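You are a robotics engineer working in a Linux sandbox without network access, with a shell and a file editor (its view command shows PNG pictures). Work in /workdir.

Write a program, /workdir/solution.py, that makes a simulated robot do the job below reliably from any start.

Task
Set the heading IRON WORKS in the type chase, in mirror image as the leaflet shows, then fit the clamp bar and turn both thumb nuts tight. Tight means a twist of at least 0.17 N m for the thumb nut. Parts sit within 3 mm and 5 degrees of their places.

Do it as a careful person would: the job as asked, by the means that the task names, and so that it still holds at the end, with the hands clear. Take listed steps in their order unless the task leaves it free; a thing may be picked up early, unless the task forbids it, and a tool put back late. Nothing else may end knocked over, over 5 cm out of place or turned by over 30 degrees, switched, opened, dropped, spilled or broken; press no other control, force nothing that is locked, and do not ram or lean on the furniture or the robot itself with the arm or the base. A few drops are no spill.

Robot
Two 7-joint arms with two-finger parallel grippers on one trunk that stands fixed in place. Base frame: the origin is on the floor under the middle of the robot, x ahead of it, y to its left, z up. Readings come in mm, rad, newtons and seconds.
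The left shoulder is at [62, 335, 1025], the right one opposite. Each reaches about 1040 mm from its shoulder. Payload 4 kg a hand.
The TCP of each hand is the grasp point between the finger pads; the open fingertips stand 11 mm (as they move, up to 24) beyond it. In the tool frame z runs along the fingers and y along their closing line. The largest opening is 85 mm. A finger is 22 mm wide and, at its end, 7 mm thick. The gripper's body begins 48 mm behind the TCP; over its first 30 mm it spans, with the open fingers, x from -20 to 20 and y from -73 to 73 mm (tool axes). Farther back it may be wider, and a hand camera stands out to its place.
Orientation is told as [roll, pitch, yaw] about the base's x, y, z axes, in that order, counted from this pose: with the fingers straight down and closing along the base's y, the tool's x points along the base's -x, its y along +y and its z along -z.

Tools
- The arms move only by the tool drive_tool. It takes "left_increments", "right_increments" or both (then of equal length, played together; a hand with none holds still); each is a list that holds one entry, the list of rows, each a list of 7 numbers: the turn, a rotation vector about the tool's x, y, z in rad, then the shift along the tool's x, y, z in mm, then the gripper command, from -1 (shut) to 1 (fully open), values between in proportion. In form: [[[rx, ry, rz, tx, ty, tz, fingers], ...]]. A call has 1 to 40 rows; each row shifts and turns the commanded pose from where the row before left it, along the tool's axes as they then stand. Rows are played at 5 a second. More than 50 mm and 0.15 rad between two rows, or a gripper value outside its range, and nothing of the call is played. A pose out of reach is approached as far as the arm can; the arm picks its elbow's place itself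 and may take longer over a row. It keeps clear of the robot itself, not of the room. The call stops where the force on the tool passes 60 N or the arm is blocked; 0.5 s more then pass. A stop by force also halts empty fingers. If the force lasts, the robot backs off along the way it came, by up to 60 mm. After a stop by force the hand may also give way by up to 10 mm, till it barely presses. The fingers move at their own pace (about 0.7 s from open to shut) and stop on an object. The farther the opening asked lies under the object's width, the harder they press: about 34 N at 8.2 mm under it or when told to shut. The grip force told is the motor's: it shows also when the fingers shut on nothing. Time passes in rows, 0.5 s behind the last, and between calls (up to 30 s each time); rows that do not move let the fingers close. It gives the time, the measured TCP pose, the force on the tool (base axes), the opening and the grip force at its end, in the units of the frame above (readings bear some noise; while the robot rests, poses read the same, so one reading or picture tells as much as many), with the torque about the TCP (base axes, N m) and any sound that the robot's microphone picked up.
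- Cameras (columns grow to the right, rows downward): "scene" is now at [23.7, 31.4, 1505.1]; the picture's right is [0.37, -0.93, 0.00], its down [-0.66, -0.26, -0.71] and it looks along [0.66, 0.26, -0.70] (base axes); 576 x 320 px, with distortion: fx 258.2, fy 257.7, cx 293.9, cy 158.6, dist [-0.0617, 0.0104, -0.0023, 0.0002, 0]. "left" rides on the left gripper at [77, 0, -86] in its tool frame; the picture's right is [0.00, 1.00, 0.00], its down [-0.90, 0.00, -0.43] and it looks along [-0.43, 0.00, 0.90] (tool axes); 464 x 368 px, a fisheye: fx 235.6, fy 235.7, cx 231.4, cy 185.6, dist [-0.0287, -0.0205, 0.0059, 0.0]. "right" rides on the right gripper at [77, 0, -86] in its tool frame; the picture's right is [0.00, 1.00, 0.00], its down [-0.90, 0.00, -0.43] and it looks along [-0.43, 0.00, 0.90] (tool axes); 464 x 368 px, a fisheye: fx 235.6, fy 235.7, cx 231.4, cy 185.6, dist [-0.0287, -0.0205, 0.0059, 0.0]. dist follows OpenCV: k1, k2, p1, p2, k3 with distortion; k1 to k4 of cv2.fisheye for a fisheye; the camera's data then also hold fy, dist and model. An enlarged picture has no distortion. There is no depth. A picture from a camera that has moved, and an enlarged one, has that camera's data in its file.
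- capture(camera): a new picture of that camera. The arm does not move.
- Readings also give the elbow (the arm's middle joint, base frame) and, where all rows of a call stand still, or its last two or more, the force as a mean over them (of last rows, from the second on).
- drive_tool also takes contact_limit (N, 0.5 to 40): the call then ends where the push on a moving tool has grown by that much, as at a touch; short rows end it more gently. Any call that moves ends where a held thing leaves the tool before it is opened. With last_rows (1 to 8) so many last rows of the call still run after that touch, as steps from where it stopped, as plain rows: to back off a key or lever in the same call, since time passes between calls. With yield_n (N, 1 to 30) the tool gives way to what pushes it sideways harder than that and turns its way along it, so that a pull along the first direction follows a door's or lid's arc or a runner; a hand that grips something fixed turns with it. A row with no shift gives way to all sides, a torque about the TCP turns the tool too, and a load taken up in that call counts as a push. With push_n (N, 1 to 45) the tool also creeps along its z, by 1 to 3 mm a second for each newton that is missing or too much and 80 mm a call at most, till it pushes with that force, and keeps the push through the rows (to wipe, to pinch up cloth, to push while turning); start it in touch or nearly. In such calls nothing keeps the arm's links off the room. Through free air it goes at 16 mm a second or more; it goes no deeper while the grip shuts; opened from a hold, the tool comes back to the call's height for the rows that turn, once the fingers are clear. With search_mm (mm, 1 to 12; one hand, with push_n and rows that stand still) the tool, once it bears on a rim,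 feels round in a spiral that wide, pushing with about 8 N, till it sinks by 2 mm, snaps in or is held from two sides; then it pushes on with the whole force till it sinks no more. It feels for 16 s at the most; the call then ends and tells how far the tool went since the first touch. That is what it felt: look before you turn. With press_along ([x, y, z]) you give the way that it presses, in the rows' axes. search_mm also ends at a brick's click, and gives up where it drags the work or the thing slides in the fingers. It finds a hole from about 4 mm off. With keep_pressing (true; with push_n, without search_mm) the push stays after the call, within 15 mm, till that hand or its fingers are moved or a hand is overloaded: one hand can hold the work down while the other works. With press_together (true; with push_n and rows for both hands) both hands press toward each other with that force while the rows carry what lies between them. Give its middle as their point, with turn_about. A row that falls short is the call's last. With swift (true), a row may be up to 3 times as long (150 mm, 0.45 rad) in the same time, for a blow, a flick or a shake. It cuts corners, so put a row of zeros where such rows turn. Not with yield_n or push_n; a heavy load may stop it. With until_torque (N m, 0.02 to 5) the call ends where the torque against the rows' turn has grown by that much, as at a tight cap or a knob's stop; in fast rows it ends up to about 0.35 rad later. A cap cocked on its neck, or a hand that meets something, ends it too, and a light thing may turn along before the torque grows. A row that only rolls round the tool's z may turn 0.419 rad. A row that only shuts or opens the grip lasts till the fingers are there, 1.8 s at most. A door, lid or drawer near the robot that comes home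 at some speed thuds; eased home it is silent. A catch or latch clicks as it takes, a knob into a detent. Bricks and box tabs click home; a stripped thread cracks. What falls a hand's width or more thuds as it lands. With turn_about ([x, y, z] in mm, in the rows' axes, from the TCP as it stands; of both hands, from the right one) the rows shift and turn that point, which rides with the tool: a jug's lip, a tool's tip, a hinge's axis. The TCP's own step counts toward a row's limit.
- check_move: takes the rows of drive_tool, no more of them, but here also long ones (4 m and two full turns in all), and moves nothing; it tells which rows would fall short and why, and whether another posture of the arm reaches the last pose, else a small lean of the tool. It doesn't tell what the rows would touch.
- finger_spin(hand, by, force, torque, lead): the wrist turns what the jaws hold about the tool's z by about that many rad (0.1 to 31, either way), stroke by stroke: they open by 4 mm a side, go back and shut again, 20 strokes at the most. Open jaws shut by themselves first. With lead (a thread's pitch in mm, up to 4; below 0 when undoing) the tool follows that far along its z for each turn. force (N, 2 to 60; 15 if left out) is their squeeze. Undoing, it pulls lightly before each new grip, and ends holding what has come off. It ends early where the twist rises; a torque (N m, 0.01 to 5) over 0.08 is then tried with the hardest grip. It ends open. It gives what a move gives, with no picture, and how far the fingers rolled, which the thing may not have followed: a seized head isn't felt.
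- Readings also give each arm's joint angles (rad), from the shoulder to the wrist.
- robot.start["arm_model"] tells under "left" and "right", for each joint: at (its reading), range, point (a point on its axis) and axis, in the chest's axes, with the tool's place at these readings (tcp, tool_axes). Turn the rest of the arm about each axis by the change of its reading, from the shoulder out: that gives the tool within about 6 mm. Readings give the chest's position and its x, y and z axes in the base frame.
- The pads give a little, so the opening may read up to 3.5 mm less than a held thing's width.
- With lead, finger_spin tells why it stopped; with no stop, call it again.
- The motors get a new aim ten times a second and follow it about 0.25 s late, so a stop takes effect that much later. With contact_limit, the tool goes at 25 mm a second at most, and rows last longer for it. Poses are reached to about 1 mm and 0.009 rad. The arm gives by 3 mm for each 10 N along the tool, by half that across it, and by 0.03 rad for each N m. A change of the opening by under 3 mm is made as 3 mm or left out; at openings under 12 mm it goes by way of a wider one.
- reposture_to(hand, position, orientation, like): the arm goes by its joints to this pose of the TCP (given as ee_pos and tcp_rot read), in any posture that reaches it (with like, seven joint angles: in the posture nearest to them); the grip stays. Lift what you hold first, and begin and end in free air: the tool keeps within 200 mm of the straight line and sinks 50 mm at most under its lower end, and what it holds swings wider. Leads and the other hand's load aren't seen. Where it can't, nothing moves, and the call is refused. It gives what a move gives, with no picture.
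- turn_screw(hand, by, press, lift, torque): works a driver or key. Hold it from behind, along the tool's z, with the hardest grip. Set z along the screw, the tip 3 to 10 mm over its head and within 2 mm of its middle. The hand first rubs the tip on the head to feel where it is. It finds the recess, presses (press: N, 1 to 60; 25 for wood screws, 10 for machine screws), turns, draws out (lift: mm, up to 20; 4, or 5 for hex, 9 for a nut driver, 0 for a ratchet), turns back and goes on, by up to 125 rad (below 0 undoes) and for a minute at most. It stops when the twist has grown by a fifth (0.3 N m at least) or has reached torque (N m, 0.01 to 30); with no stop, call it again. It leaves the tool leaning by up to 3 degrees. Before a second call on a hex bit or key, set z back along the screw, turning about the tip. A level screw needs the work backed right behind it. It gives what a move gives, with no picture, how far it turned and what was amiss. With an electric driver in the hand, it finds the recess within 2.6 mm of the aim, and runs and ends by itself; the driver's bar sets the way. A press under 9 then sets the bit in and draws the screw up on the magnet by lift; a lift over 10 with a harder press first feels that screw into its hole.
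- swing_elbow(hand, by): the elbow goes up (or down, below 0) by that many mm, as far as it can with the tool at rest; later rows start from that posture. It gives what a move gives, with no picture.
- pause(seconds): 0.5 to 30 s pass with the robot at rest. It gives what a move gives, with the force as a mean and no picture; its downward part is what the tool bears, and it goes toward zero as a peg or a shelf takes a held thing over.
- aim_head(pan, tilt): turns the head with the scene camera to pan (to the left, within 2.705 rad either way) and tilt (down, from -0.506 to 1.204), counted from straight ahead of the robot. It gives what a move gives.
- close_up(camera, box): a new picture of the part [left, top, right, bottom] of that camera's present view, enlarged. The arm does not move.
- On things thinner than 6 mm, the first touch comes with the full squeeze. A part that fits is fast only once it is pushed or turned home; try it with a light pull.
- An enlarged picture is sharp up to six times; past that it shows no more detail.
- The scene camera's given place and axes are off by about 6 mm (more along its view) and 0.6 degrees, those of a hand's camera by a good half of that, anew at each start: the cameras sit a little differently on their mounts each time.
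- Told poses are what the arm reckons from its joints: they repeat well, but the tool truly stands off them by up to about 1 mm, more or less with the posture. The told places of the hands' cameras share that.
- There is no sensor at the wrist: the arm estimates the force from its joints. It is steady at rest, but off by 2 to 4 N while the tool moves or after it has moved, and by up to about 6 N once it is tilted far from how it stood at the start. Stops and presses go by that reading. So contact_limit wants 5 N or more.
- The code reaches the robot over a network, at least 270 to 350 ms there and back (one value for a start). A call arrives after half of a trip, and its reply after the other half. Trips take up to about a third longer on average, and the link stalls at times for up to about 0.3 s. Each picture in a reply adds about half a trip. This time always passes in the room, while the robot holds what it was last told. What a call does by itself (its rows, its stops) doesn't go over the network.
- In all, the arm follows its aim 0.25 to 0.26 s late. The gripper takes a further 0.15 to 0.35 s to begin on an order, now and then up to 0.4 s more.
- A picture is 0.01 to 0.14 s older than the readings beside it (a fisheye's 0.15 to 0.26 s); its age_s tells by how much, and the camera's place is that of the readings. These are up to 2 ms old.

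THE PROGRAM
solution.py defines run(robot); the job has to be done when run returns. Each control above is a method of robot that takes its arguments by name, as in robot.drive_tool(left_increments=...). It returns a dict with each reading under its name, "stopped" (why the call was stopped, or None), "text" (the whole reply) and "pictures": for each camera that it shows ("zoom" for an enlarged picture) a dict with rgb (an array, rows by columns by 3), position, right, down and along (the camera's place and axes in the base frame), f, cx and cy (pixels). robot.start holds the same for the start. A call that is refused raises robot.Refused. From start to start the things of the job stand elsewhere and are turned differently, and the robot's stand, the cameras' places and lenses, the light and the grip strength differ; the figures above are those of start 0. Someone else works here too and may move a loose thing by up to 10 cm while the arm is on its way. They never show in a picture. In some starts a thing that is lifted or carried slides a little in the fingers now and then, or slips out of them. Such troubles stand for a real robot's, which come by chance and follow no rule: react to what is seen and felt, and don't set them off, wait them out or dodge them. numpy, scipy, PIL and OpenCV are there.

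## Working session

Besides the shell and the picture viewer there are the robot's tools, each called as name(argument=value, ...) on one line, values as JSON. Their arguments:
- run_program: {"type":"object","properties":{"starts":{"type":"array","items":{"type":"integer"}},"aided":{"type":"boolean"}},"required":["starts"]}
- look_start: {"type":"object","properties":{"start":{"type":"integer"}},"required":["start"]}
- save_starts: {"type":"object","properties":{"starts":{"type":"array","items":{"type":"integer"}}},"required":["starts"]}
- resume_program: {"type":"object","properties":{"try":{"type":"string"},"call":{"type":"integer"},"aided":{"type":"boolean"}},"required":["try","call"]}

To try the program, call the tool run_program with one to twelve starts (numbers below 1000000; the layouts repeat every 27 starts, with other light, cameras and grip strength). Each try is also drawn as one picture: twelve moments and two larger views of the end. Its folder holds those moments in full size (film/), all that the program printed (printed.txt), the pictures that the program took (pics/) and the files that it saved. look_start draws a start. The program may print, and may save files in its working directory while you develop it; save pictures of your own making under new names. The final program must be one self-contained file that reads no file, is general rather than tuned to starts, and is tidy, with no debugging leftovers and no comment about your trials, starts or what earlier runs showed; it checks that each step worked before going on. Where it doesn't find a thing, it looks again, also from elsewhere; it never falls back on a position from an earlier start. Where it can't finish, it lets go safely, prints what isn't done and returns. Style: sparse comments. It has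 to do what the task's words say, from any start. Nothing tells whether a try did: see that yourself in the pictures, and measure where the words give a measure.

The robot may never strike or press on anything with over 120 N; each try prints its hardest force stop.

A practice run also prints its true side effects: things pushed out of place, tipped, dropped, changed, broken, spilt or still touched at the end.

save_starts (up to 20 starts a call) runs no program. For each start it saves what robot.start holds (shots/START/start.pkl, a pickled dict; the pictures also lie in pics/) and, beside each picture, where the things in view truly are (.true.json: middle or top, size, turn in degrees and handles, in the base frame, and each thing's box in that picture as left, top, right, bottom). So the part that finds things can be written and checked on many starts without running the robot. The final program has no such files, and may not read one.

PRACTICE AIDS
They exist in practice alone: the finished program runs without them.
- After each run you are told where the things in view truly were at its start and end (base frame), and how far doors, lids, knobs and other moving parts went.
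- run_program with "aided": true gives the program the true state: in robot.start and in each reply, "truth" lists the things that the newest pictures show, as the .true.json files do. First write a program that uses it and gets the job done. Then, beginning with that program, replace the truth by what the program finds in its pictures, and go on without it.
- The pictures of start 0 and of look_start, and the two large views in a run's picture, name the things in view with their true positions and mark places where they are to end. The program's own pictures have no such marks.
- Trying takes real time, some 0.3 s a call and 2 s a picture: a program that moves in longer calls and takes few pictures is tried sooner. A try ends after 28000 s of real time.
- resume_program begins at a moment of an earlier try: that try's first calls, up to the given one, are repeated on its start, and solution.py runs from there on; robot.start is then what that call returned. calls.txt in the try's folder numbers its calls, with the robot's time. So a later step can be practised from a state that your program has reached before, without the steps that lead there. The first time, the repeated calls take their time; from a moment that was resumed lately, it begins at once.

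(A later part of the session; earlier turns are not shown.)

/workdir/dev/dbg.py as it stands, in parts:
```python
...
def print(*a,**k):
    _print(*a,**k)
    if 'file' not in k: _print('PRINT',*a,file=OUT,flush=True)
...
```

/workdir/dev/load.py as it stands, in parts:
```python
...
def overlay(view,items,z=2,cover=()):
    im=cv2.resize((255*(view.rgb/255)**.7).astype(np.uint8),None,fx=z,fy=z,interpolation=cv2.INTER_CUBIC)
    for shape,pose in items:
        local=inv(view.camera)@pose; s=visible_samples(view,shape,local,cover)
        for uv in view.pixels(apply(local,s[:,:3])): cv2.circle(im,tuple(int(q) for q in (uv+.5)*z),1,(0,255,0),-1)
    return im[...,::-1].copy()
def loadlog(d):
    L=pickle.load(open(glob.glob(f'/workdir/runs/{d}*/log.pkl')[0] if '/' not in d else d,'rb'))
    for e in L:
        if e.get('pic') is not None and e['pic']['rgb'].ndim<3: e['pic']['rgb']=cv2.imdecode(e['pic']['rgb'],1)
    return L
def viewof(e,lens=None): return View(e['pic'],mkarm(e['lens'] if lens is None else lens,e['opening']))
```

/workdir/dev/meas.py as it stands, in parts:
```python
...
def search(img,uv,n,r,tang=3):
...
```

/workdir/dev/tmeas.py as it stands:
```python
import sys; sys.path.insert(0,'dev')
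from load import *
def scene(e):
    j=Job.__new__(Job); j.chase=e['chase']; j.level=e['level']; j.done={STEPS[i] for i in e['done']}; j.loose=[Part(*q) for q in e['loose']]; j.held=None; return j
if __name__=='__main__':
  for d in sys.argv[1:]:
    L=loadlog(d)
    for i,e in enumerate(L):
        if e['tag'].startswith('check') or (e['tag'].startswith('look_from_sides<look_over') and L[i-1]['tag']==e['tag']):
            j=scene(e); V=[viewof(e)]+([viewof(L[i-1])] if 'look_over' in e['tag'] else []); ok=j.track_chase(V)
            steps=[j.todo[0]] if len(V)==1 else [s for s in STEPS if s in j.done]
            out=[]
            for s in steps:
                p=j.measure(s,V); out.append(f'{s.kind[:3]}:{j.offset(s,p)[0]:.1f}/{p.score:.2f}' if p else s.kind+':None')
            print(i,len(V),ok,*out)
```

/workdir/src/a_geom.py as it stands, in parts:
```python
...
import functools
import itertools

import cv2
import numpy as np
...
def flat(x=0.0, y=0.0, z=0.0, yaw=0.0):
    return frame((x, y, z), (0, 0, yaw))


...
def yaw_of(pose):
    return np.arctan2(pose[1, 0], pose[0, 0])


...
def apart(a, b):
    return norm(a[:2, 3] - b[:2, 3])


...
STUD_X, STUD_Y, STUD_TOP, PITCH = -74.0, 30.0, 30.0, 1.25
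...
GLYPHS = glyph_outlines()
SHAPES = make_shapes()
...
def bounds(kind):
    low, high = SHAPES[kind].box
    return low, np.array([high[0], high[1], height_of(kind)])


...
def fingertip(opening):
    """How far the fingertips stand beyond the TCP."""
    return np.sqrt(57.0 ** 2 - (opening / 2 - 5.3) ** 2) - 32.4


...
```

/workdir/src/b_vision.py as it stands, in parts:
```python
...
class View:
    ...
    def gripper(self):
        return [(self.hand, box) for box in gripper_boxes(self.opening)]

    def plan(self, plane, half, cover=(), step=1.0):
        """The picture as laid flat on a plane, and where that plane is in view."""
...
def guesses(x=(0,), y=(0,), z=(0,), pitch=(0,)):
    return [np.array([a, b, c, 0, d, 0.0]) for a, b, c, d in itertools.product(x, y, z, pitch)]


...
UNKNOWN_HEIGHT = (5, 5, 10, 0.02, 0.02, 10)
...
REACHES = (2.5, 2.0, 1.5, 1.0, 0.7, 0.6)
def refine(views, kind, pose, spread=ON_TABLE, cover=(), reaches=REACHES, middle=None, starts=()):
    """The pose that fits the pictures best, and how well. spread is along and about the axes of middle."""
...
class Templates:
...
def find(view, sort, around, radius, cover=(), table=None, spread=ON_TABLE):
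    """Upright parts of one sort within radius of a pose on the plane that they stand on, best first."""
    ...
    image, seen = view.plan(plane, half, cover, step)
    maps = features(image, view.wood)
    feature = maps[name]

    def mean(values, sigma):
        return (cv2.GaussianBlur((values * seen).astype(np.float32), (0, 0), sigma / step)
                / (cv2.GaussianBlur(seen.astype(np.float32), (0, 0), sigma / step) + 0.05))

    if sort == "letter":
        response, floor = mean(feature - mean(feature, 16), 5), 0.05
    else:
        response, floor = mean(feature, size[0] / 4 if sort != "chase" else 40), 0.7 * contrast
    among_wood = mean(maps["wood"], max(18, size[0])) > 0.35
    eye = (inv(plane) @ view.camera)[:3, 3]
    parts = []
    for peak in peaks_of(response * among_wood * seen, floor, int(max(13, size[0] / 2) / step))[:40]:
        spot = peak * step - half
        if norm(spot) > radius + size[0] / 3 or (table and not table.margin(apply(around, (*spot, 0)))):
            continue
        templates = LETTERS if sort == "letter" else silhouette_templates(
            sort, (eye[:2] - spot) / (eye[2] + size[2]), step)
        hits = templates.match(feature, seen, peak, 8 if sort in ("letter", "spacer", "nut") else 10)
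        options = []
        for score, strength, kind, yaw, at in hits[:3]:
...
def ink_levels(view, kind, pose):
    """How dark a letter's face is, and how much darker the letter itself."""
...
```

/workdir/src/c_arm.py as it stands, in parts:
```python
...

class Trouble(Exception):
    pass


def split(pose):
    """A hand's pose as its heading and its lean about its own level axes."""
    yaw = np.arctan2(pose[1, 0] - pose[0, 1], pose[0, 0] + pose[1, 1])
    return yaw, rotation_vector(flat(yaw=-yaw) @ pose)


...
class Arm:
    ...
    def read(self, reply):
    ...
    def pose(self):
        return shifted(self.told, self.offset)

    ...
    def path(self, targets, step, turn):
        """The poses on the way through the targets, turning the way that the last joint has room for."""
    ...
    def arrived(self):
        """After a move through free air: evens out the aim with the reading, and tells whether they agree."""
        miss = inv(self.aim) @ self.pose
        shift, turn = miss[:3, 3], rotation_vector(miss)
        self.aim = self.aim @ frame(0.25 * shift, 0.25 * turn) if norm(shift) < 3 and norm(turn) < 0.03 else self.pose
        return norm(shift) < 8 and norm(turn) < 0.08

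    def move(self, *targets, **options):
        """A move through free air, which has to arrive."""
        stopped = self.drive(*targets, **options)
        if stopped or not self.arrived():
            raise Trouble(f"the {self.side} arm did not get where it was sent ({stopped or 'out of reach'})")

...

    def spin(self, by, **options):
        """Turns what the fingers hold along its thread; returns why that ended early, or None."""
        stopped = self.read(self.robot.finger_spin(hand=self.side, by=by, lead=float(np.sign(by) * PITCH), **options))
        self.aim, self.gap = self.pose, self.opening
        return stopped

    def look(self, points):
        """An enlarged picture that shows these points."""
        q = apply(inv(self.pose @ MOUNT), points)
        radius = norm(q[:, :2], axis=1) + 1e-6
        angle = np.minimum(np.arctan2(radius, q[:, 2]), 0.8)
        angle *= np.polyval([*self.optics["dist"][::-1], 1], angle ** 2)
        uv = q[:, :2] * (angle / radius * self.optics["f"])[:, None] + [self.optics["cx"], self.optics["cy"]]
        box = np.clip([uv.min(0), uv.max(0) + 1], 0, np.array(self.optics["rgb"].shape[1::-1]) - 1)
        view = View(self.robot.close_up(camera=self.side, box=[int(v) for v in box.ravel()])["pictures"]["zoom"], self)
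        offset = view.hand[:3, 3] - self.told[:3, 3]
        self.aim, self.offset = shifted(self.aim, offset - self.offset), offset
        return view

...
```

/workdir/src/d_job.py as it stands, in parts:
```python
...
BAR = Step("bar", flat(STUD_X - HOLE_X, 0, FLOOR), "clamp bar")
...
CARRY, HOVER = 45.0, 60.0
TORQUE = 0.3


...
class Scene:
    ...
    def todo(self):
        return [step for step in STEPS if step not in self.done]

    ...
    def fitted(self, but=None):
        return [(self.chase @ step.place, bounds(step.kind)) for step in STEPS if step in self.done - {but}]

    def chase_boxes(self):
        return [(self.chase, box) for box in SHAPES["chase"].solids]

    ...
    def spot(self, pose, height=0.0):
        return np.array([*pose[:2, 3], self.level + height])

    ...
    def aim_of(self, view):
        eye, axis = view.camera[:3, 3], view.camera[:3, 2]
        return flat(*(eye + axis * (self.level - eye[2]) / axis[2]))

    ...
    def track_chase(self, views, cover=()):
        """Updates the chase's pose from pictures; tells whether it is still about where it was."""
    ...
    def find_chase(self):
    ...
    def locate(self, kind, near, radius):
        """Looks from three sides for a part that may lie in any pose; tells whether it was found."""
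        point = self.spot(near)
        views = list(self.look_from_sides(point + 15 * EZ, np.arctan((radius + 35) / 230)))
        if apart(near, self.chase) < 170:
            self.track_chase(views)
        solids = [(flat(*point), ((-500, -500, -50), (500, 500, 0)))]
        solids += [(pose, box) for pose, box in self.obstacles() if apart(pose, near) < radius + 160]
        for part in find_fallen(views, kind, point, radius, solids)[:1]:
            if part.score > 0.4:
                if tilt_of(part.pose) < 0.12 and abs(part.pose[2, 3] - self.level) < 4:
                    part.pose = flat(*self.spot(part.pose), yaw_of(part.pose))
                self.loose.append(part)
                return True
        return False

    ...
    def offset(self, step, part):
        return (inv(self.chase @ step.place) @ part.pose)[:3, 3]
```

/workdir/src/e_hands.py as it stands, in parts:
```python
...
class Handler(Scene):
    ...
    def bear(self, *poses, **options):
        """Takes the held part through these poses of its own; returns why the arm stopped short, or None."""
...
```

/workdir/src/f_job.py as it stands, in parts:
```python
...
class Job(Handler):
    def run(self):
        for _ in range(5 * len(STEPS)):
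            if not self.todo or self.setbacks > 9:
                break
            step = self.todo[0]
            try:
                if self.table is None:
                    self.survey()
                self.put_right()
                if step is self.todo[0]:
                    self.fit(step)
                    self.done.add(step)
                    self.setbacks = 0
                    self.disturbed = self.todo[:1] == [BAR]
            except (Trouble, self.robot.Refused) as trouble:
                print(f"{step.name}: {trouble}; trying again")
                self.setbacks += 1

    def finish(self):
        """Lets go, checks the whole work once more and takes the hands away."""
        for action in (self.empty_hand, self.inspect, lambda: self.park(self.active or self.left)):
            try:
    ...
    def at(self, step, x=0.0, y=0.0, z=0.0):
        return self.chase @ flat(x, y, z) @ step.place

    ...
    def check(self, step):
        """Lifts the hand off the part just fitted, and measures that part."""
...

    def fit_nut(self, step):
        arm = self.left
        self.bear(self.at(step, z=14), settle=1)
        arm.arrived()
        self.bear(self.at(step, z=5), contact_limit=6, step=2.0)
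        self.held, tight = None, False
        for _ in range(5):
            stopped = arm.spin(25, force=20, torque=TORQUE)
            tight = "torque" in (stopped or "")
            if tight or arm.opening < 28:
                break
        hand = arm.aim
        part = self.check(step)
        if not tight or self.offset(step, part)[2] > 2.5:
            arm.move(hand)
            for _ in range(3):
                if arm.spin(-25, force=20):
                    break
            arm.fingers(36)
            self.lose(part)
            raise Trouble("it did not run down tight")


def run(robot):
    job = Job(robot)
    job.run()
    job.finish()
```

View /tmp/a.png

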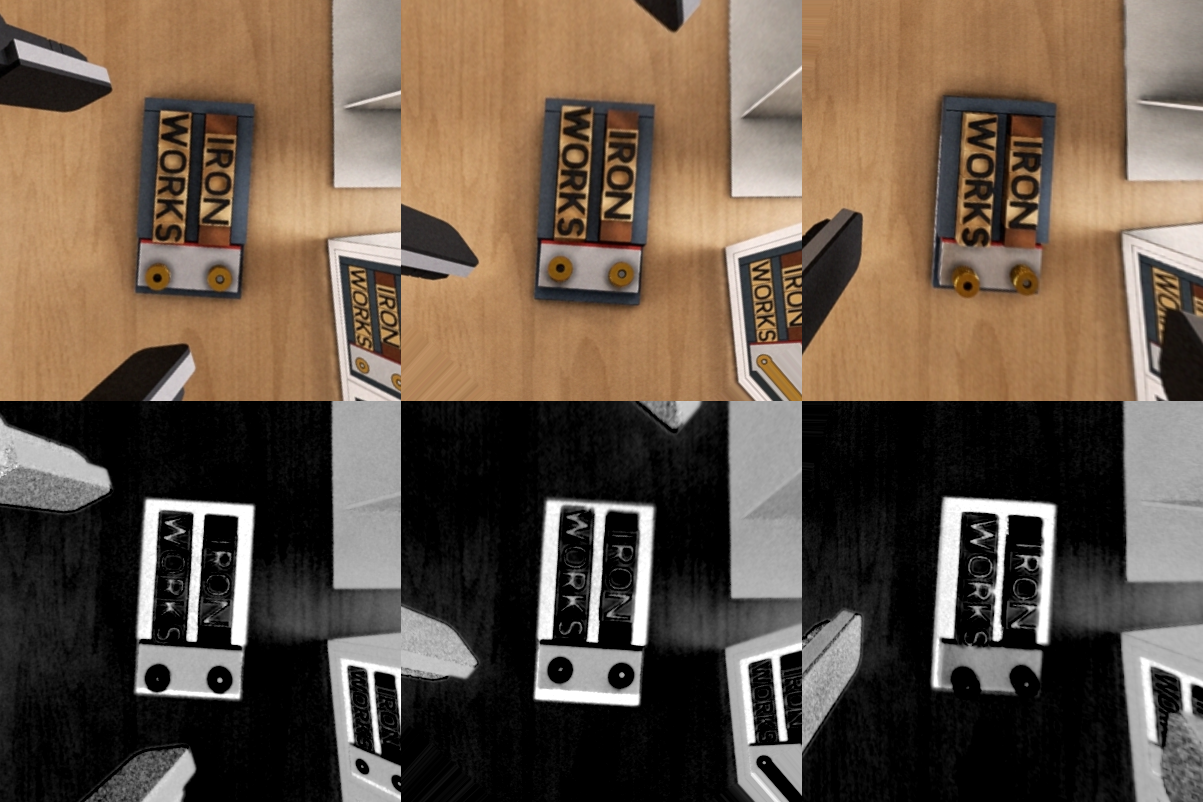

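```bash
cd /workdir; python - <<'EOF'
s=open('src/b_vision.py').read()
a='''    if sort == "letter":
        response, floor = mean(feature - mean(feature, 16), 5), 0.05
    else:
        response, floor = mean(feature, size[0] / 4 if sort != "chase" else 40), 0.7 * contrast
'''
b='''    if sort == "letter":
        response, floor = mean(feature - mean(feature, 16), 5), 0.05
    elif sort == "chase":
        filled = ndimage.grey_closing(feature, 9)
        response, floor = mean(filled, 35) - 0.5 * mean(filled, 90), 0.2
    else:
        response, floor = mean(feature, size[0] / 4), 0.7 * contrast
'''
assert a in s; open('src/b_vision.py','w').write(s.replace(a,b))
EOF
cat > /tmp/t.py <<'EOF'
import sys; sys.path.insert(0,'dev')
from tmeas import *
L=loadlog('013_start3'); ims=[]
for i in (146,147,148):
    e=L[i]; v=viewof(e); j=scene(e); pt=j.spot(j.chase)
    P=find(v,'chase',flat(*pt),170); print([(p.pose[:3,3],np.degrees(yaw_of(p.pose)).round(1),round(p.score,2)) for p in P])
for f in sorted(glob.glob('runs/*/log.pkl')):
    L=loadlog(f)
    if len(L)<6 or 'tag' not in L[0] or 'sweep' not in L[0]['tag']: continue
    j=Job.__new__(Job); j.level=740.; out=[]
    for e in L[:5]:
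        v=viewof(e); out+=[(*p.pose[:2,3].round().astype(int).tolist(),int(np.degrees(yaw_of(p.pose))),round(float(p.score),2)) for p in find(v,'chase',j.aim_of(v),250,spread=UNKNOWN_HEIGHT)]
    print(f,out)
EOF
python /tmp/t.py
```

```text
[(array([711.53, 245.73, 740.17]), np.float64(-86.5), np.float64(0.79))]
[(array([711.08, 246.28, 740.16]), np.float64(-86.7), np.float64(0.79))]
[(array([713.55, 242.75, 740.16]), np.float64(-87.9), np.float64(0.57))]
runs/011_start3/log.pkl [(720, 247, -90, 0.84), (722, 246, -90, 0.93)]
runs/012_start12/log.pkl [(725, 239, -21, 0.8), (726, 238, -21, 0.88)]
runs/012_start16/log.pkl [(693, 244, -97, 0.91)]
runs/012_start3/log.pkl [(720, 247, -90, 0.86), (722, 246, -90, 0.93)]
runs/013_start21/log.pkl [(708, 265, -80, 0.88), (709, 265, -80, 0.91)]
runs/013_start3/log.pkl [(720, 245, -90, 0.78), (722, 246, -90, 0.93)]
```

```bash
cd /workdir; python - <<'EOF'
def sub(f,a,b,n=1):
    s=open(f).read(); assert s.count(a)>=1,(f,a); 
    if n==1: assert s.count(a)==1,(f,a,s.count(a))
    open(f,'w').write(s.replace(a,b))
A,B,C,D,E,F='src/a_geom.py','src/b_vision.py','src/c_arm.py','src/d_job.py','src/e_hands.py','src/f_job.py'
s=open(F).read(); a=s.index("    def fit_nut("); b=s.index("def run(robot)")
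s=s[:a]+'''    def fit_nut(self, step):
        self.bear(self.at(step, z=14), settle=1)
        self.left.arrived()
        self.bear(self.at(step, z=5), contact_limit=6, step=2.0)
        self.held = None
        for _ in range(3):
            twist = self.run_down(step)
            if self.offset(step, self.check(step))[2] < 1.5 and twist >= TIGHT:
                return
            self.span_nut(step)
        raise DeadEnd("it does not run down tight")

    def span_nut(self, step):
        """Sets the open fingers round a nut, high enough to stay off the bar while they follow it down."""
        arm = self.left
        arm.move(flat(*self.at(step, z=5.5 + fingertip(24))[:3, 3], split(arm.aim)[0]))

    def run_down(self, step):
        """Turns a nut down its stud, and returns the twist that it has taken."""
        for _ in range(5):
            stopped = self.left.spin(TORQUE)
            if stopped:
                told = re.search(r"([\\d.]+) N m", stopped)
                return TORQUE if "torque asked" in stopped else float(told[1]) if told else 0.0
            self.span_nut(step)
        return 0.0


'''+s[b:]
open(F,'w').write(s)
sub(F,"""                self.setbacks += 1
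""","""                self.setbacks += 1
            except DeadEnd as trouble:
                print(f"{step.name}: {trouble}")
                break
""")
sub(A,"import itertools\n","import itertools\nimport re\n")
sub(C,'''class Trouble(Exception):
    pass
''','''class Trouble(Exception):
    """Something went wrong that another try may mend."""


class DeadEnd(Exception):
    """Something went wrong for good."""
''')
s=open(C).read(); a=s.index("    def spin("); b=s.index("    def look(")
s=s[:a]+'''    def spin(self, torque):
        """Turns what the fingers span down its thread; returns why that ended early, or None."""
        stopped = self.read(self.robot.finger_spin(hand=self.side, by=25, force=20, torque=torque, lead=PITCH))
        self.aim, self.gap = self.pose, self.opening
        return stopped

'''+s[b:]
open(C,'w').write(s)
sub(D,"TORQUE = 0.3\n","TORQUE, TIGHT = 0.3, 0.2\n")
sub(D,"""        if apart(near, self.chase) < 170:
            self.track_chase(views)
""","""        if apart(near, self.chase) < 170 and not self.track_chase(views):
            self.find_chase()
""")
EOF
python dev/build.py dev/dbg.py
```

```text
1903 lines
```

run_program(starts=[37,52])

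```text
start 37: the program ran to its end; ended at 1037 s after 344 calls; force stops 0; side effects: none; picture: runs/016_start37/film.png
truly, at the start (base frame, mm): type chase middle [739.0, 213.0, 755.0], turned -175.0 degrees; spacing block middle [595.0, 141.0, 749.0], turned 83.0 degrees; letter i block middle [601.0, 189.0, 752.0], turned -113.0 degrees; letter r block middle [712.0, 322.0, 752.0], turned 109.0 degrees; letter o block middle [572.0, -47.0, 752.0], turned -114.0 degrees; letter n block middle [747.0, 503.0, 752.0], turned -113.0 degrees; spacing block middle [556.0, 294.0, 749.0], turned 52.0 degrees; letter w block middle [742.0, 47.0, 752.0], turned -37.0 degrees; letter o block middle [728.0, 397.0, 752.0], turned -77.0 degrees; letter r block middle [675.0, 627.0, 752.0], turned -124.0 degrees; letter k block middle [630.0, 349.0, 752.0], turned 100.0 degrees; letter s block middle [590.0, 452.0, 752.0], turned 114.0 degrees; clamp bar middle [680.0, -48.0, 745.0], turned 176.0 degrees; thumb nut middle [618.0, -174.0, 746.0], turned 118.0 degrees; thumb nut middle [622.0, 19.0, 746.0], turned -155.0 degrees; chalk pack middle [670.0, -515.0, 750.0], turned 0.0 degrees
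truly, at the end (base frame, mm): type chase middle [679.0, 217.0, 755.0], turned -174.0 degrees; spacing block middle [713.0, 198.0, 759.0], turned -174.0 degrees; letter i block middle [621.0, 188.0, 762.0], turned -174.0 degrees; letter r block middle [664.0, 238.0, 762.0], turned -175.0 degrees; letter o block middle [640.0, 236.0, 762.0], turned -175.0 degrees; letter n block middle [689.0, 196.0, 762.0], turned -174.0 degrees; spacing block middle [605.0, 187.0, 759.0], turned 6.0 degrees; letter w block middle [609.0, 233.0, 762.0], turned -175.0 degrees; letter o block middle [663.0, 192.0, 762.0], turned -174.0 degrees; letter r block middle [639.0, 190.0, 762.0], turned -174.0 degrees; letter k block middle [687.0, 241.0, 762.0], turned -174.0 degrees; letter s block middle [709.0, 243.0, 762.0], turned 6.0 degrees; clamp bar middle [744.0, 223.0, 755.0], turned -174.0 degrees; thumb nut middle [750.0, 254.0, 766.0], turned -35.0 degrees; thumb nut middle [756.0, 194.0, 766.0], turned -142.0 degrees; chalk pack middle [670.0, -515.0, 750.0], turned 0.0 degrees
K in line 2: the fingers did not close on it; trying again
All is set and tight.

start 52: the program ran to its end; ended at 1004 s after 351 calls; force stops 0; side effects: none; picture: runs/016_start52/film.png
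truly, at the start (base frame, mm): type chase middle [739.0, 184.0, 755.0], turned 174.0 degrees; spacing block middle [612.0, 285.0, 749.0], turned -107.0 degrees; letter i block middle [585.0, 191.0, 752.0], turned -49.0 degrees; letter r block middle [768.0, 305.0, 752.0], turned -134.0 degrees; letter o block middle [735.0, -66.0, 752.0], turned 120.0 degrees; letter n block middle [640.0, 431.0, 752.0], turned -109.0 degrees; spacing block middle [730.0, 377.0, 749.0], turned -118.0 degrees; letter w block middle [724.0, 6.0, 752.0], turned 86.0 degrees; letter o block middle [727.0, 450.0, 752.0], turned -97.0 degrees; letter r block middle [624.0, 540.0, 752.0], turned -113.0 degrees; letter k block middle [587.0, 358.0, 752.0], turned -2.0 degrees; letter s block middle [694.0, 285.0, 752.0], turned -106.0 degrees; clamp bar middle [596.0, -173.0, 745.0], turned 119.0 degrees; thumb nut middle [552.0, -56.0, 746.0], turned 152.0 degrees; thumb nut middle [661.0, -15.0, 746.0], turned 48.0 degrees; chalk pack middle [670.0, -515.0, 750.0], turned 0.0 degrees
truly, at the end (base frame, mm): type chase middle [675.0, 199.0, 755.0], turned 174.0 degrees; spacing block middle [705.0, 174.0, 759.0], turned 174.0 degrees; letter i block middle [613.0, 182.0, 762.0], turned -6.0 degrees; letter r block middle [664.0, 223.0, 762.0], turned 174.0 degrees; letter o block middle [640.0, 226.0, 762.0], turned 174.0 degrees; letter n block middle [681.0, 176.0, 762.0], turned 174.0 degrees; spacing block middle [597.0, 184.0, 759.0], turned 174.0 degrees; letter w block middle [609.0, 229.0, 762.0], turned 174.0 degrees; letter o block middle [654.0, 178.0, 762.0], turned 174.0 degrees; letter r block middle [630.0, 181.0, 762.0], turned 174.0 degrees; letter k block middle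 [687.0, 221.0, 762.0], turned 174.0 degrees; letter s block middle [709.0, 218.0, 762.0], turned 175.0 degrees; clamp bar middle [741.0, 193.0, 755.0], turned 174.0 degrees; thumb nut middle [746.0, 162.0, 766.0], turned 160.0 degrees; thumb nut middle [752.0, 221.0, 766.0], turned 51.0 degrees; chalk pack middle [670.0, -515.0, 750.0], turned 0.0 degrees
All is set and tight.
```

View /workdir/runs/016_start37/film.png

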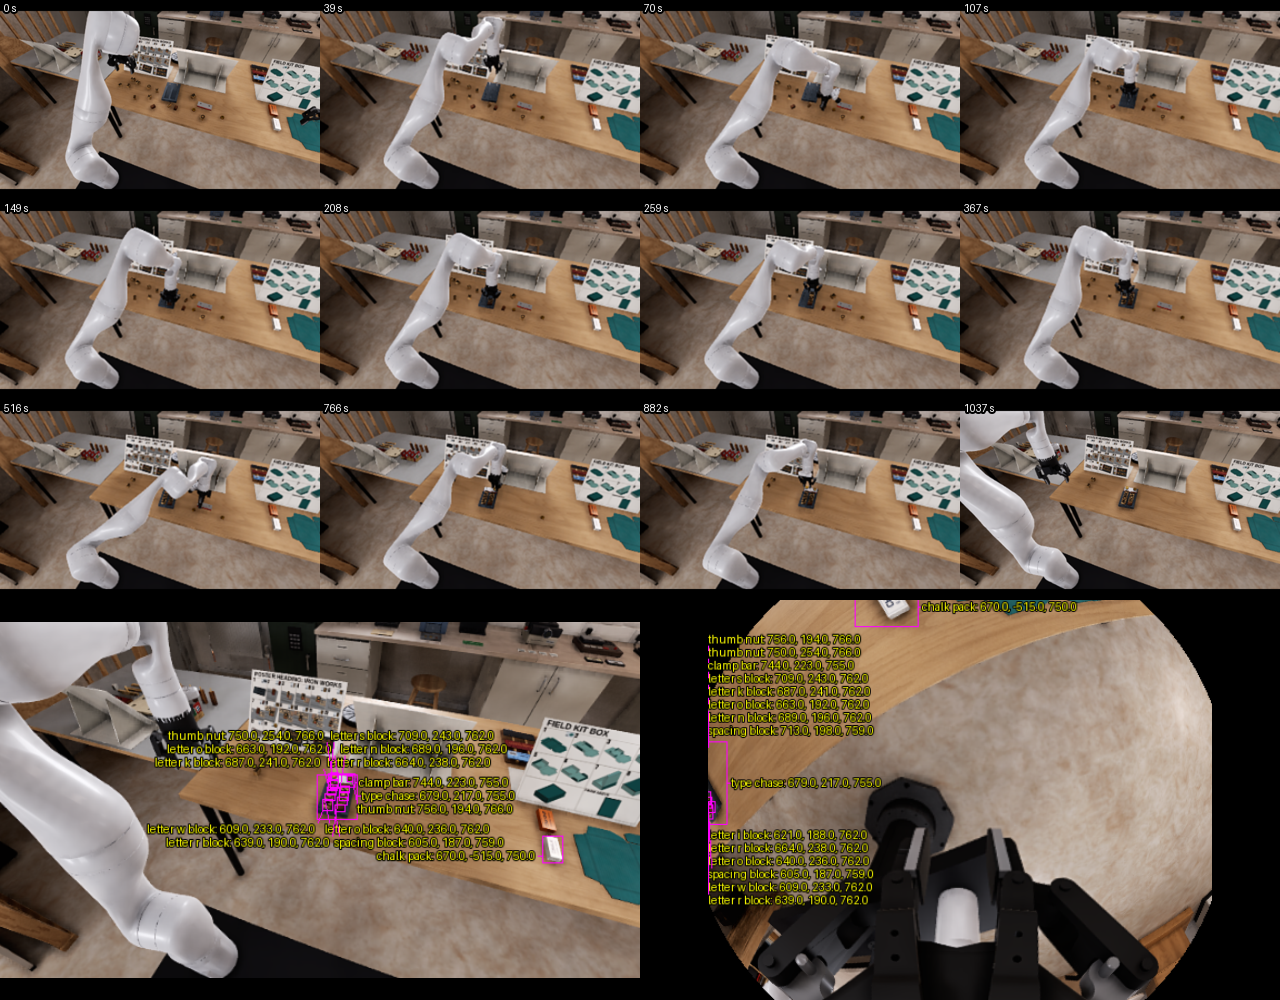

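```bash
cd /workdir; cat > dev/sum.sh <<'EOF'
#!/bin/bash
for d in "$@"; do for f in /workdir/runs/$d*/trace.txt; do echo "== $f $(tail -1 $f)"
grep "PRINT\|LOSE\|LOCATE\|SEEK\|RECHECK False\|CHASE False\|stopped in\|close_gap<\|press_bar<\|None\|spin<" $f | grep -v "fit_nut l .*stopped in\|push_along<fit_block" | cut -c1-210; done; done
EOF
chmod +x dev/sum.sh; dev/sum.sh 016; cat > dev/final.py <<'EOF'
import sys; sys.path.insert(0,'dev')
from load import *
ims=[]
for d in sys.argv[1:]:
  for f in sorted(glob.glob(f'/workdir/runs/{d}*')):
    js=sorted(glob.glob(f+'/pics/*_zoom.json'))[-2]; im=cv2.imread(js[:-4]+'png'); s=400/max(im.shape[:2])
    im=cv2.resize(im,None,fx=s,fy=s,interpolation=cv2.INTER_AREA); c=np.zeros((400,400,3),np.uint8); c[:im.shape[0],:im.shape[1]]=im
    cv2.putText(c,f.split('/')[-1],(5,20),0,.6,(0,255,0),2); ims.append(c)
while len(ims)%min(4,len(ims)): ims.append(ims[0]*0)
n=min(4,len(ims)); cv2.imwrite('/tmp/a.png',np.vstack([np.hstack(ims[i:i+n]) for i in range(0,len(ims),n)]))
EOF
python dev/final.py 016
```

```text
== /workdir/runs/016_start37/trace.txt real 1178 cpu 61
LOSE ('K', 631.6, 349.2, 750.2, 'up', 0.0, 0.0, 1.0, 'yaw', 100, 'q', 0.84)
PRINT K in line 2: the fingers did not close on it; trying again
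SEEK [('K', 724.6, 331.2, 750.2, 'up', 0.0, 0.0, 1.0, 'yaw', 96, 'q', 0.84)]
301 spin<run_down<fit_nut l t 640.2 [756.0, 194.3, 792.1] F [-1.2, -0.3, 0.5] op 35.7 q7 2.7  fingers rolled=15.359 strokes=6
303 spin<run_down<fit_nut l t 713.8 [755.7, 194.5, 786.7] F [-1.3, -1.3, 0.7] op 35.7 q7 2.7  fingers rolled=15.708 strokes=6
305 spin<run_down<fit_nut l t 765.8 [754.8, 194.7, 787.8] F [-1.1, -0.1, 0.9] op 36.4 q7 0.4 the twist at the wrist rose to the torque asked for fingers rolled=6.685 strokes=5
333 spin<run_down<fit_nut l t 882.4 [749.7, 253.8, 794.3] F [-0.3, -0.6, -1.3] op 35.3 q7 2.8  fingers rolled=15.533 strokes=6
335 spin<run_down<fit_nut l t 955.5 [750.1, 253.8, 786.7] F [-0.7, -1.3, 1.3] op 35.3 q7 2.8  fingers rolled=15.708 strokes=6
337 spin<run_down<fit_nut l t 1019.1 [749.4, 254.2, 788.7] F [0.1, -0.4, 0.2] op 35.3 q7 0.2 the twist at the wrist rose to the torque asked for fingers rolled=9.477 strokes=6
PRINT All is set and tight.
== /workdir/runs/016_start52/trace.txt real 1145 cpu 64
SEEK [('N', 640.0, 430.0, 750.5, 'up', 0.0, 0.0, 1.0, 'yaw', 71, 'q', 0.63)]
MEASURE clamp bar () None
322 spin<run_down<fit_nut l t 656.3 [745.7, 161.1, 791.3] F [0.4, 2.1, -0.4] op 35.2 q7 2.7  fingers rolled=15.359 strokes=6
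324 spin<run_down<fit_nut l t 730.4 [745.6, 161.3, 786.0] F [0.8, 1.0, -0.9] op 35.2 q7 2.7  fingers rolled=15.708 strokes=6
326 spin<run_down<fit_nut l t 780.3 [745.5, 161.6, 787.0] F [-0.6, 2.1, -1.2] op 35.2 q7 0.4 the twist at the wrist rose to the torque asked for fingers rolled=6.51 strokes=5
340 spin<run_down<fit_nut l t 862.6 [751.8, 221.6, 792.8] F [0.5, 2.3, -1.3] op 35.2 q7 2.7  fingers rolled=15.359 strokes=6
342 spin<run_down<fit_nut l t 935.6 [751.1, 221.1, 786.1] F [-0.4, 1.5, -1.6] op 35.2 q7 2.7  fingers rolled=15.708 strokes=6
344 spin<run_down<fit_nut l t 986.1 [751.4, 221.1, 788.3] F [0.2, 2.0, -1.2] op 35.2 q7 0.3 the twist at the wrist rose to the torque asked for fingers rolled=6.51 strokes=5
PRINT All is set and tight.
```

View /tmp/a.png

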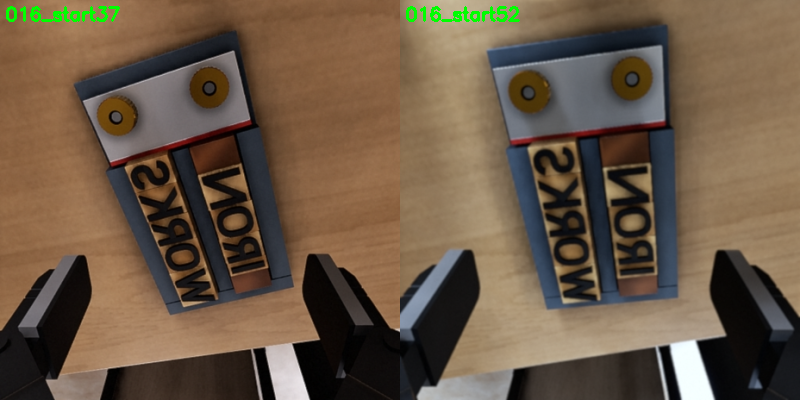

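```bash
cd /workdir; grep "SURVEY" runs/016_*/trace.txt | cut -c1-600; grep -B3 -A8 "MEASURE clamp bar () None" runs/016_start52/trace.txt | cut -c1-150; grep "RECHECK" runs/016_start52/trace.txt | awk '{print $3,$(NF-2)}' | tr '\n' ' '; cat > /tmp/t.py <<'EOF'
import sys; sys.path.insert(0,'dev')
from tmeas import *
L=loadlog('016_start52'); ims=[]
lens=L[12]['lens']
for i in (0,1):
    v=viewof(L[i],lens); pose=flat(640,431,740,np.radians(-109))
    print([(p.kind,p.pose[:2,3],round(p.score,2)) for p in find(v,'letter',pose,40)])
    im,seen=v.plan(pose@flat(z=21),50,step=.33); ims.append(im[::-1,:,::-1])
    p,q=refine([v],'N',pose); print(q, ink_levels(v,'N',p))
i=[k for k,e in enumerate(L) if e['tag'].startswith('check<fit_bar')][0]; e=L[i]; j=scene(e); v=viewof(e); print(j.track_chase([v],[(j.chase@BAR.place,bounds('bar'))]))
im=overlay(v,[(SHAPES['bar'],j.chase@BAR.place)],1,v.gripper()); ims.append(cv2.resize(im,(int(im.shape[1]*304/im.shape[0]),304)))
print(refine([v],'bar',j.chase@BAR.place,(0.2, 0.2, 6, 0.1, 0.1, 0.5),j.chase_boxes()+j.fitted(),starts=guesses(z=range(0,20,2))))
cv2.imwrite('/tmp/a.png',np.hstack(ims).astype(np.uint8))
EOF
python /tmp/t.py
```

```text
runs/016_start37/trace.txt:SURVEY level 740.24 lens [ 0.76 -1.83 -5.23 -0.18  0.37  0.18] [('spacer', 558, 292, 0.91), ('spacer', 597, 140, 0.9), ('W', 744, 46, 0.88), ('S', 592, 452, 0.88), ('E', 691, 559, 0.86), ('K', 631, 348, 0.85), ('nut', 624, 19, 0.82), ('R', 676, 626, 0.81), ('O', 730, 397, 0.81), ('I', 602, 188, 0.81), ('O', 574, -48, 0.81), ('nut', 619, -174, 0.78), ('R', 714, 322, 0.78), ('bar', 681, -47, 0.73), ('N', 749, 502, 0.71), ('M', 770, 559, 0.6)]
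runs/016_start52/trace.txt:SURVEY level 740.48 lens [ 1.82  1.62  4.98 -0.34  0.08 -0.31] [('spacer', 732, 372, 0.89), ('spacer', 613, 280, 0.86), ('S', 696, 283, 0.78), ('nut', 554, -61, 0.74), ('O', 737, -70, 0.71), ('E', 691, 557, 0.71), ('nut', 662, -20, 0.71), ('W', 724, 2, 0.7), ('bar', 599, -177, 0.69), ('O', 728, 447, 0.68), ('R', 626, 536, 0.66), ('R', 770, 302, 0.65), ('K', 590, 356, 0.65), ('I', 586, 187, 0.64), ('M', 771, 558, 0.63)]
305 check<fit_bar l t 564.0 [739.9, 186.4, 827.2] F [0.2, 1.5, 0.5] op 52.5 q7 -1.6 
306 pic 85 check<fit_bar
CHASE True [679.15 197.11 739.71] 174.2
MEASURE clamp bar () None
307 go<face<look_from_sides<look_over_chase l t 568.7 [700.5, 193.9, 882.2] F [1.1, 2.3, -1.1] op 85.2 q7 0.0 
308 pic 86 look_from_sides<look_over_chase<check<fit_bar
309 go<face<look_from_sides<look_over_chase l t 573.4 [674.4, 220.0, 881.6] F [0.9, 1.5, -2.1] op 85.2 q7 -1.7 
310 pic 87 look_from_sides<look_over_chase<check<fit_bar
CHASE True [675.61 197.57 739.6 ] 174.2
MEASURE clamp bar () (array([0.06, 0.09, 1.04]), 0.4, 'q', 0.49)
311 go<recheck<take l t 579.8 [554.1, -59.1, 826.1] F [-0.2, 2.4, -1.4] op 36.5 q7 -0.0 
312 pic 88 recheck<take
('spacer', 0.85) ('I', 0.71) ('spacer', 0.83) ('I', 0.67) ('R', 0.66) ('O', 0.68) ('N', 0.69) ('spacer', 0.77) ('W', 0.61) ('W', 0.68) ('O', 0.69) ('O', 0.63) ('R', 0.71) ('K', 0.64) ('K', 0.67) ('S', 0.79) ('bar', 0.73) ('bar', 0.73) ('nut', 0.81) ('nut', 0.75) []
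0.17391304347826086 (np.float32(0.9357697), np.float32(0.0034409165))
[]
0.4243000087397108 (np.float32(-0.27942166), np.float32(0.65246165))
True
(array([[ -1.  ,  -0.1 ,  -0.  , 744.72],
       [  0.1 ,  -1.  ,  -0.  , 190.45],
       [  0.  ,  -0.  ,   1.  , 748.56],
       [  0.  ,   0.  ,   0.  ,   1.  ]]), np.float64(0.30617931165609014))
```

View /tmp/a.png

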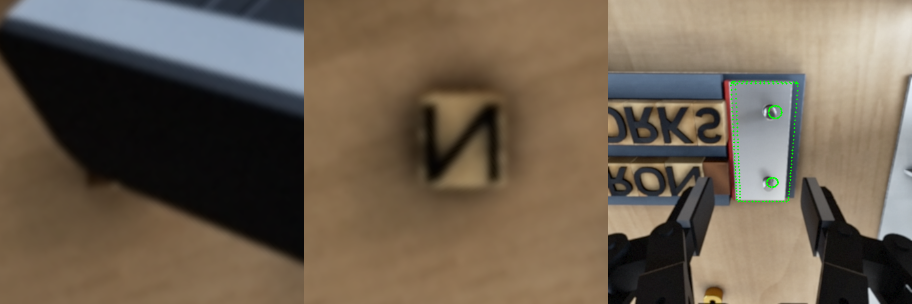

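```bash
cd /workdir; cat > /tmp/t.py <<'EOF'
import sys; sys.path.insert(0,'dev')
from tmeas import *
for d in sys.argv[1:]:
    L=loadlog(d); print(d)
    for i,e in enumerate(L):
        if e['tag'].startswith('check') or e['tag']=='line_up':
            j=scene(e); v=viewof(e); cover=j.fitted()+[p.solid for p in j.loose if apart(p.pose,j.chase)<170]
            if not j.todo: continue
            st=j.todo[0]
            cover+=[(v.hand@inv(e['held'][1]),bounds(e['held'][0]))] if e['held'] else [(j.chase@st.place,bounds(st.kind))]
            fits=[refine([v],"chase",j.chase,(5,5,.12,.02,.02,10),cover,r,starts=s) for r,s in ((REACHES[2:],()),(REACHES,()),((),guesses((-4,-2,2,4),(-2,0,2))))]
            offs=[(inv(j.chase)@p)[:2,3] for p,q in fits]
            ink=[np.mean([ink_levels(v,s.kind,p@s.place)[1] for s in j.done if s.kind in GLYPHS] or [0]) for p,q in fits]
            if max(norm(o) for o in offs)>0.9: print(i,e['tag'][:8],st.kind,*[f'{o.round(1)} q{q:.2f} i{k:.2f} |' for o,(p,q),k in zip(offs,fits,ink)])
EOF
python /tmp/t.py 016_start52 016_start37 013_start21 013_start3
```

```text
016_start52
29 line_up R [0.1 0.2] q0.74 i0.17 | [0.1 0.2] q0.73 i0.17 | [-3.7  0.2] q0.67 i-0.06 |
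43 check<fi N [0.4 0.1] q0.79 i1.03 | [0.4 0.1] q0.78 i1.03 | [1.3 0. ] q0.71 i0.90 |
47 line_up spacer [-0.4  0.1] q0.79 i0.69 | [-0.4  0.1] q0.79 i0.69 | [0.9 0.2] q0.71 i0.57 |
48 check<fi spacer [ 0.4 -0.3] q0.79 i1.07 | [ 0.5 -0.4] q0.78 i1.07 | [ 1.6 -0.4] q0.69 i0.93 |
60 line_up O [-0.1  0.2] q0.80 i0.73 | [-0.1  0.2] q0.80 i0.73 | [-3.8  0.2] q0.72 i0.11 |
65 line_up R [-0.3  0.3] q0.76 i0.59 | [-0.3  0.3] q0.75 i0.59 | [-2.   0.3] q0.68 i0.49 |
71 line_up K [-0.3  0.3] q0.80 i0.56 | [-0.3  0.3] q0.79 i0.56 | [0.8 0.3] q0.66 i0.49 |
72 check<fi K [0.2 0.1] q0.82 i0.76 | [0.2 0.1] q0.82 i0.76 | [1.2 0.1] q0.68 i0.67 |
76 line_up S [-0.2 -0. ] q0.70 i0.52 | [-0.3 -0.1] q0.74 i0.52 | [-4.2  0. ] q0.61 i0.19 |
77 check<fi S [0.3 0.3] q0.74 i0.67 | [0.3 0.3] q0.74 i0.67 | [1.5 0.3] q0.67 i0.55 |
84 line_up bar [ 0.4 -0. ] q0.57 i0.87 | [0.5 0.3] q0.58 i0.84 | [ 3.9 -0.1] q0.49 i0.01 |
85 check<fi bar [0.2 0.1] q0.58 i0.80 | [-0.   0.4] q0.56 i0.81 | [-4.1  0.9] q0.67 i0.19 |
91 line_up nut [-0.3  0.1] q0.56 i0.51 | [-0.3  0.2] q0.55 i0.51 | [-2.1  0.2] q0.55 i0.45 |
92 check<fi nut [-0.1  0.5] q0.45 i0.64 | [0.2 0.9] q0.58 i0.60 | [1.6 1.4] q0.60 i0.44 |
96 line_up nut [ 0.1 -0.7] q0.64 i0.44 | [-0.  -0.7] q0.60 i0.44 | [-2.4 -0.7] q0.63 i0.39 |
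97 check<fi nut [0.2 0.2] q0.68 i0.40 | [0.3 0.2] q0.68 i0.40 | [1.7 0.1] q0.70 i0.25 |
016_start37
20 check<fi spacer [-0.3  0. ] q0.95 i0.00 | [-0.3  0. ] q0.95 i0.00 | [2.5 0. ] q0.89 i0.00 |
24 line_up I [ 0.2 -0. ] q0.89 i0.00 | [ 0.2 -0. ] q0.88 i0.00 | [3.4 0. ] q0.81 i0.00 |
29 line_up R [-0.3  0.2] q0.91 i0.18 | [-0.3  0.2] q0.91 i0.18 | [-3.3  0.2] q0.85 i0.04 |
34 line_up O [-0.1  0.3] q0.88 i0.08 | [-0.1  0.3] q0.88 i0.08 | [-1.5  0.3] q0.75 i0.23 |
35 check<fi O [ 0.3 -0.1] q0.90 i0.78 | [ 0.3 -0.1] q0.90 i0.78 | [ 1.8 -0.1] q0.78 i0.30 |
39 line_up N [-0.4 -0.2] q0.89 i0.29 | [-0.5 -0.2] q0.88 i0.29 | [-1.8 -0.2] q0.73 i0.38 |
40 check<fi N [0.2 0.4] q0.88 i0.88 | [0.2 0.4] q0.88 i0.88 | [0.8 0.3] q0.76 i0.76 |
55 line_up O [-0.2 -0. ] q0.94 i0.67 | [-0.2 -0. ] q0.93 i0.67 | [-3.9 -0. ] q0.84 i0.17 |
60 line_up R [-0.1 -0.1] q0.90 i0.51 | [-0.1 -0.1] q0.90 i0.51 | [-1.1 -0.1] q0.79 i0.53 |
61 check<fi R [0.  0.2] q0.91 i0.77 | [0.  0.3] q0.92 i0.77 | [-1.7  0.2] q0.80 i0.76 |
69 line_up K [ 0.1 -0.1] q0.85 i0.48 | [ 0.1 -0.1] q0.85 i0.48 | [-1.4 -0.1] q0.76 i0.51 |
70 check<fi K [ 0.1 -0. ] q0.90 i0.65 | [ 0. -0.] q0.89 i0.65 | [-2.5 -0. ] q0.77 i0.54 |
75 check<fi S [-0.  -0.2] q0.78 i0.56 | [-0.  -0.2] q0.80 i0.57 | [ 1.  -0.1] q0.71 i0.46 |
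82 line_up bar [-0.1  0.3] q0.81 i0.83 | [1.4 0.3] q0.78 i0.54 | [2.  0.3] q0.78 i0.37 |
83 check<fi bar [-0.   0.1] q0.80 i0.79 | [0.1 0.1] q0.79 i0.78 | [-2.3  0.1] q0.73 i0.68 |
87 line_up nut [0.  0.1] q0.50 i0.28 | [ 0.2 -0. ] q0.59 i0.28 | [ 1.3 -0.7] q0.73 i0.17 |
88 check<fi nut [-0.2  0. ] q0.65 i0.26 | [-0.4  0.1] q0.71 i0.28 | [ 1.7 -0. ] q0.60 i0.05 |
94 line_up nut [-0.2  0.2] q0.80 i0.14 | [-0.3  0.2] q0.78 i0.15 | [-1.3  0.1] q0.68 i0.19 |
95 check<fi nut [-0.2 -0. ] q0.84 i0.24 | [-0.5 -0. ] q0.80 i0.26 | [ 1.6 -0.1] q0.72 i0.13 |
013_start21
13 line_up spacer [-0.1 -0.1] q0.93 i0.00 | [-0.1 -0.1] q0.93 i0.00 | [ 2.6 -0. ] q0.84 i0.00 |
20 line_up I [-0.   0.3] q0.90 i0.00 | [-0.   0.3] q0.90 i0.00 | [3.  0.3] q0.84 i0.00 |
22 check<cl I [-0.6 -0.2] q0.89 i0.00 | [-0.6 -0.2] q0.90 i0.00 | [ 2.4 -0.1] q0.79 i0.00 |
26 line_up R [0.4 0.3] q0.84 i0.79 | [0.4 0.3] q0.85 i0.79 | [1.8 0.3] q0.76 i0.71 |
27 check<fi R [-0.3 -0.2] q0.77 i1.01 | [-0.5 -0.2] q0.78 i1.01 | [-2.  -0.3] q0.68 i0.69 |
31 line_up O [0.1 0.3] q0.92 i0.85 | [0.1 0.3] q0.92 i0.85 | [1.6 0.3] q0.78 i0.44 |
37 line_up O [-0.1  0.3] q0.91 i0.84 | [-0.1  0.3] q0.92 i0.84 | [1.5 0.3] q0.77 i0.40 |
38 check<fi O [ 0.3 -0.3] q0.90 i1.03 | [ 0.3 -0.3] q0.90 i1.03 | [ 1.9 -0.3] q0.79 i0.81 |
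43 line_up N [-0.2  0.2] q0.92 i0.95 | [-0.2  0.2] q0.92 i0.95 | [1.6 0.2] q0.72 i0.57 |
44 check<fi N [-0.  -0.1] q0.89 i1.04 | [-0.  -0.1] q0.90 i1.04 | [-4.  -0.2] q0.77 i-0.06 |
48 line_up spacer [-0.5  0. ] q0.84 i0.33 | [-0.5  0. ] q0.84 i0.33 | [-2.7  0.1] q0.74 i0.37 |
62 check<fi O [-0.1 -0.3] q0.84 i0.74 | [-0.1 -0.4] q0.83 i0.74 | [ 1.5 -0.4] q0.73 i0.64 |
66 line_up R [-0.2  0. ] q0.86 i0.44 | [-0.2  0. ] q0.86 i0.44 | [-3.9  0. ] q0.70 i0.22 |
72 line_up R [ 0.3 -0.1] q0.81 i0.93 | [ 0.3 -0.1] q0.80 i0.93 | [ 2.1 -0.1] q0.73 i0.72 |
83 line_up K [-0.1 -0. ] q0.83 i0.40 | [-0.1 -0. ] q0.83 i0.40 | [-1.4 -0. ] q0.68 i0.42 |
84 check<fi K [-0.  -0.2] q0.80 i0.50 | [-0.  -0.2] q0.80 i0.50 | [-2.2 -0.1] q0.55 i0.53 |
100 line_up bar [-0.2  0.2] q0.81 i0.70 | [-0.2  0.2] q0.82 i0.71 | [2.  0.2] q0.78 i0.26 |
101 check<fi bar [ 0.3 -0. ] q0.69 i0.68 | [0.4 0. ] q0.70 i0.68 | [-4.1  0. ] q0.59 i0.21 |
105 line_up nut [ 0.1 -0.1] q0.73 i0.74 | [ 0.1 -0.2] q0.75 i0.74 | [-4.4 -0.2] q0.70 i0.13 |
106 check<fi nut [-0.1  0. ] q0.67 i0.59 | [-0.1  0. ] q0.68 i0.59 | [5.5 0. ] q0.61 i-0.18 |
111 line_up nut [0.1 0.1] q0.78 i0.73 | [0.1 0.1] q0.79 i0.73 | [-2.9  0.1] q0.66 i0.54 |
112 check<fi nut [-0.1 -0.2] q0.74 i0.69 | [-0.1 -0.3] q0.73 i0.69 | [-3.  -0.2] q0.61 i0.53 |
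013_start3
13 line_up spacer [0.6 0.3] q0.96 i0.00 | [0.6 0.3] q0.95 i0.00 | [-4.4  0.3] q0.88 i0.00 |
14 check<fi spacer [-0.1  0. ] q0.96 i0.00 | [-0.1  0. ] q0.96 i0.00 | [ 2.6 -0. ] q0.85 i0.00 |
18 line_up I [0.1 0.2] q0.94 i0.00 | [0.1 0.2] q0.94 i0.00 | [-1.4  0.2] q0.90 i0.00 |
23 line_up R [0.5 0.1] q0.84 i0.83 | [0.5 0.1] q0.84 i0.83 | [1.9 0. ] q0.75 i0.64 |
24 check<fi R [-0.4  0. ] q0.78 i1.01 | [-0.5  0. ] q0.78 i1.01 | [1.2 0. ] q0.73 i0.75 |
28 line_up O [-0.1 -0.3] q0.90 i0.03 | [-0.1 -0.3] q0.91 i0.03 | [-1.5 -0.3] q0.80 i0.11 |
29 check<fi O [ 0.1 -0.1] q0.87 i0.67 | [ 0.1 -0.1] q0.87 i0.66 | [-1.2 -0.1] q0.86 i0.86 |
33 line_up N [-0.3  0.1] q0.89 i1.02 | [-0.3  0.1] q0.89 i1.02 | [1.7 0. ] q0.74 i0.68 |
34 check<fi N [-0.1 -0. ] q0.88 i1.07 | [-0.1 -0. ] q0.87 i1.07 | [-3.6 -0. ] q0.79 i0.01 |
40 check<fi spacer [-0.  0.] q0.86 i0.80 | [-0.1  0. ] q0.86 i0.80 | [-1.7  0. ] q0.68 i0.92 |
48 line_up W [0.1 1. ] q0.82 i0.29 | [0.1 1.1] q0.81 i0.29 | [4.7 1.1] q0.74 i-0.07 |
54 line_up W [-0.1  0.5] q0.79 i0.27 | [-0.2  0.5] q0.79 i0.26 | [4.6 0.4] q0.74 i-0.08 |
55 check<fi W [0.  0.1] q0.76 i0.32 | [0.  0.1] q0.77 i0.32 | [1.6 0. ] q0.70 i0.34 |
59 line_up O [ 0.3 -0.4] q0.85 i0.64 | [ 0.3 -0.5] q0.88 i0.64 | [-3.7 -0.5] q0.79 i0.12 |
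60 check<fi O [0.3 0.2] q0.87 i0.83 | [0.3 0.2] q0.87 i0.82 | [-3.5  0.1] q0.80 i0.31 |
64 line_up R [-0.3 -0.3] q0.85 i0.48 | [-0.3 -0.3] q0.84 i0.48 | [-4.  -0.3] q0.71 i0.18 |
65 check<fi R [-0.   0.1] q0.81 i0.69 | [-0.   0.2] q0.80 i0.70 | [-4.2  0.1] q0.72 i0.23 |
70 line_up K [-0.2  0.1] q0.89 i1.01 | [-0.2  0.1] q0.89 i1.01 | [-4.8  0.1] q0.74 i-0.21 |
82 line_up bar [-0.  -0.3] q0.78 i0.78 | [ 0.4 -0.3] q0.75 i0.75 | [ 2.7 -0.3] q0.74 i0.26 |
83 check<fi bar [ 0.3 -0.2] q0.67 i0.74 | [ 0.3 -0.2] q0.68 i0.73 | [-2.2 -0.1] q0.56 i0.49 |
87 line_up nut [-0.2  0.1] q0.78 i0.69 | [-0.2  0.1] q0.78 i0.69 | [-2.8  0.1] q0.72 i0.46 |
88 check<fi nut [-0.4 -0.1] q0.76 i0.63 | [-0.4 -0.1] q0.79 i0.62 | [ 4.2 -0. ] q0.66 i-0.01 |
95 check<fi nut [-0.3 -0.3] q0.90 i0.74 | [-0.3 -0.3] q0.90 i0.74 | [-2.8 -0.3] q0.72 i0.45 |
```

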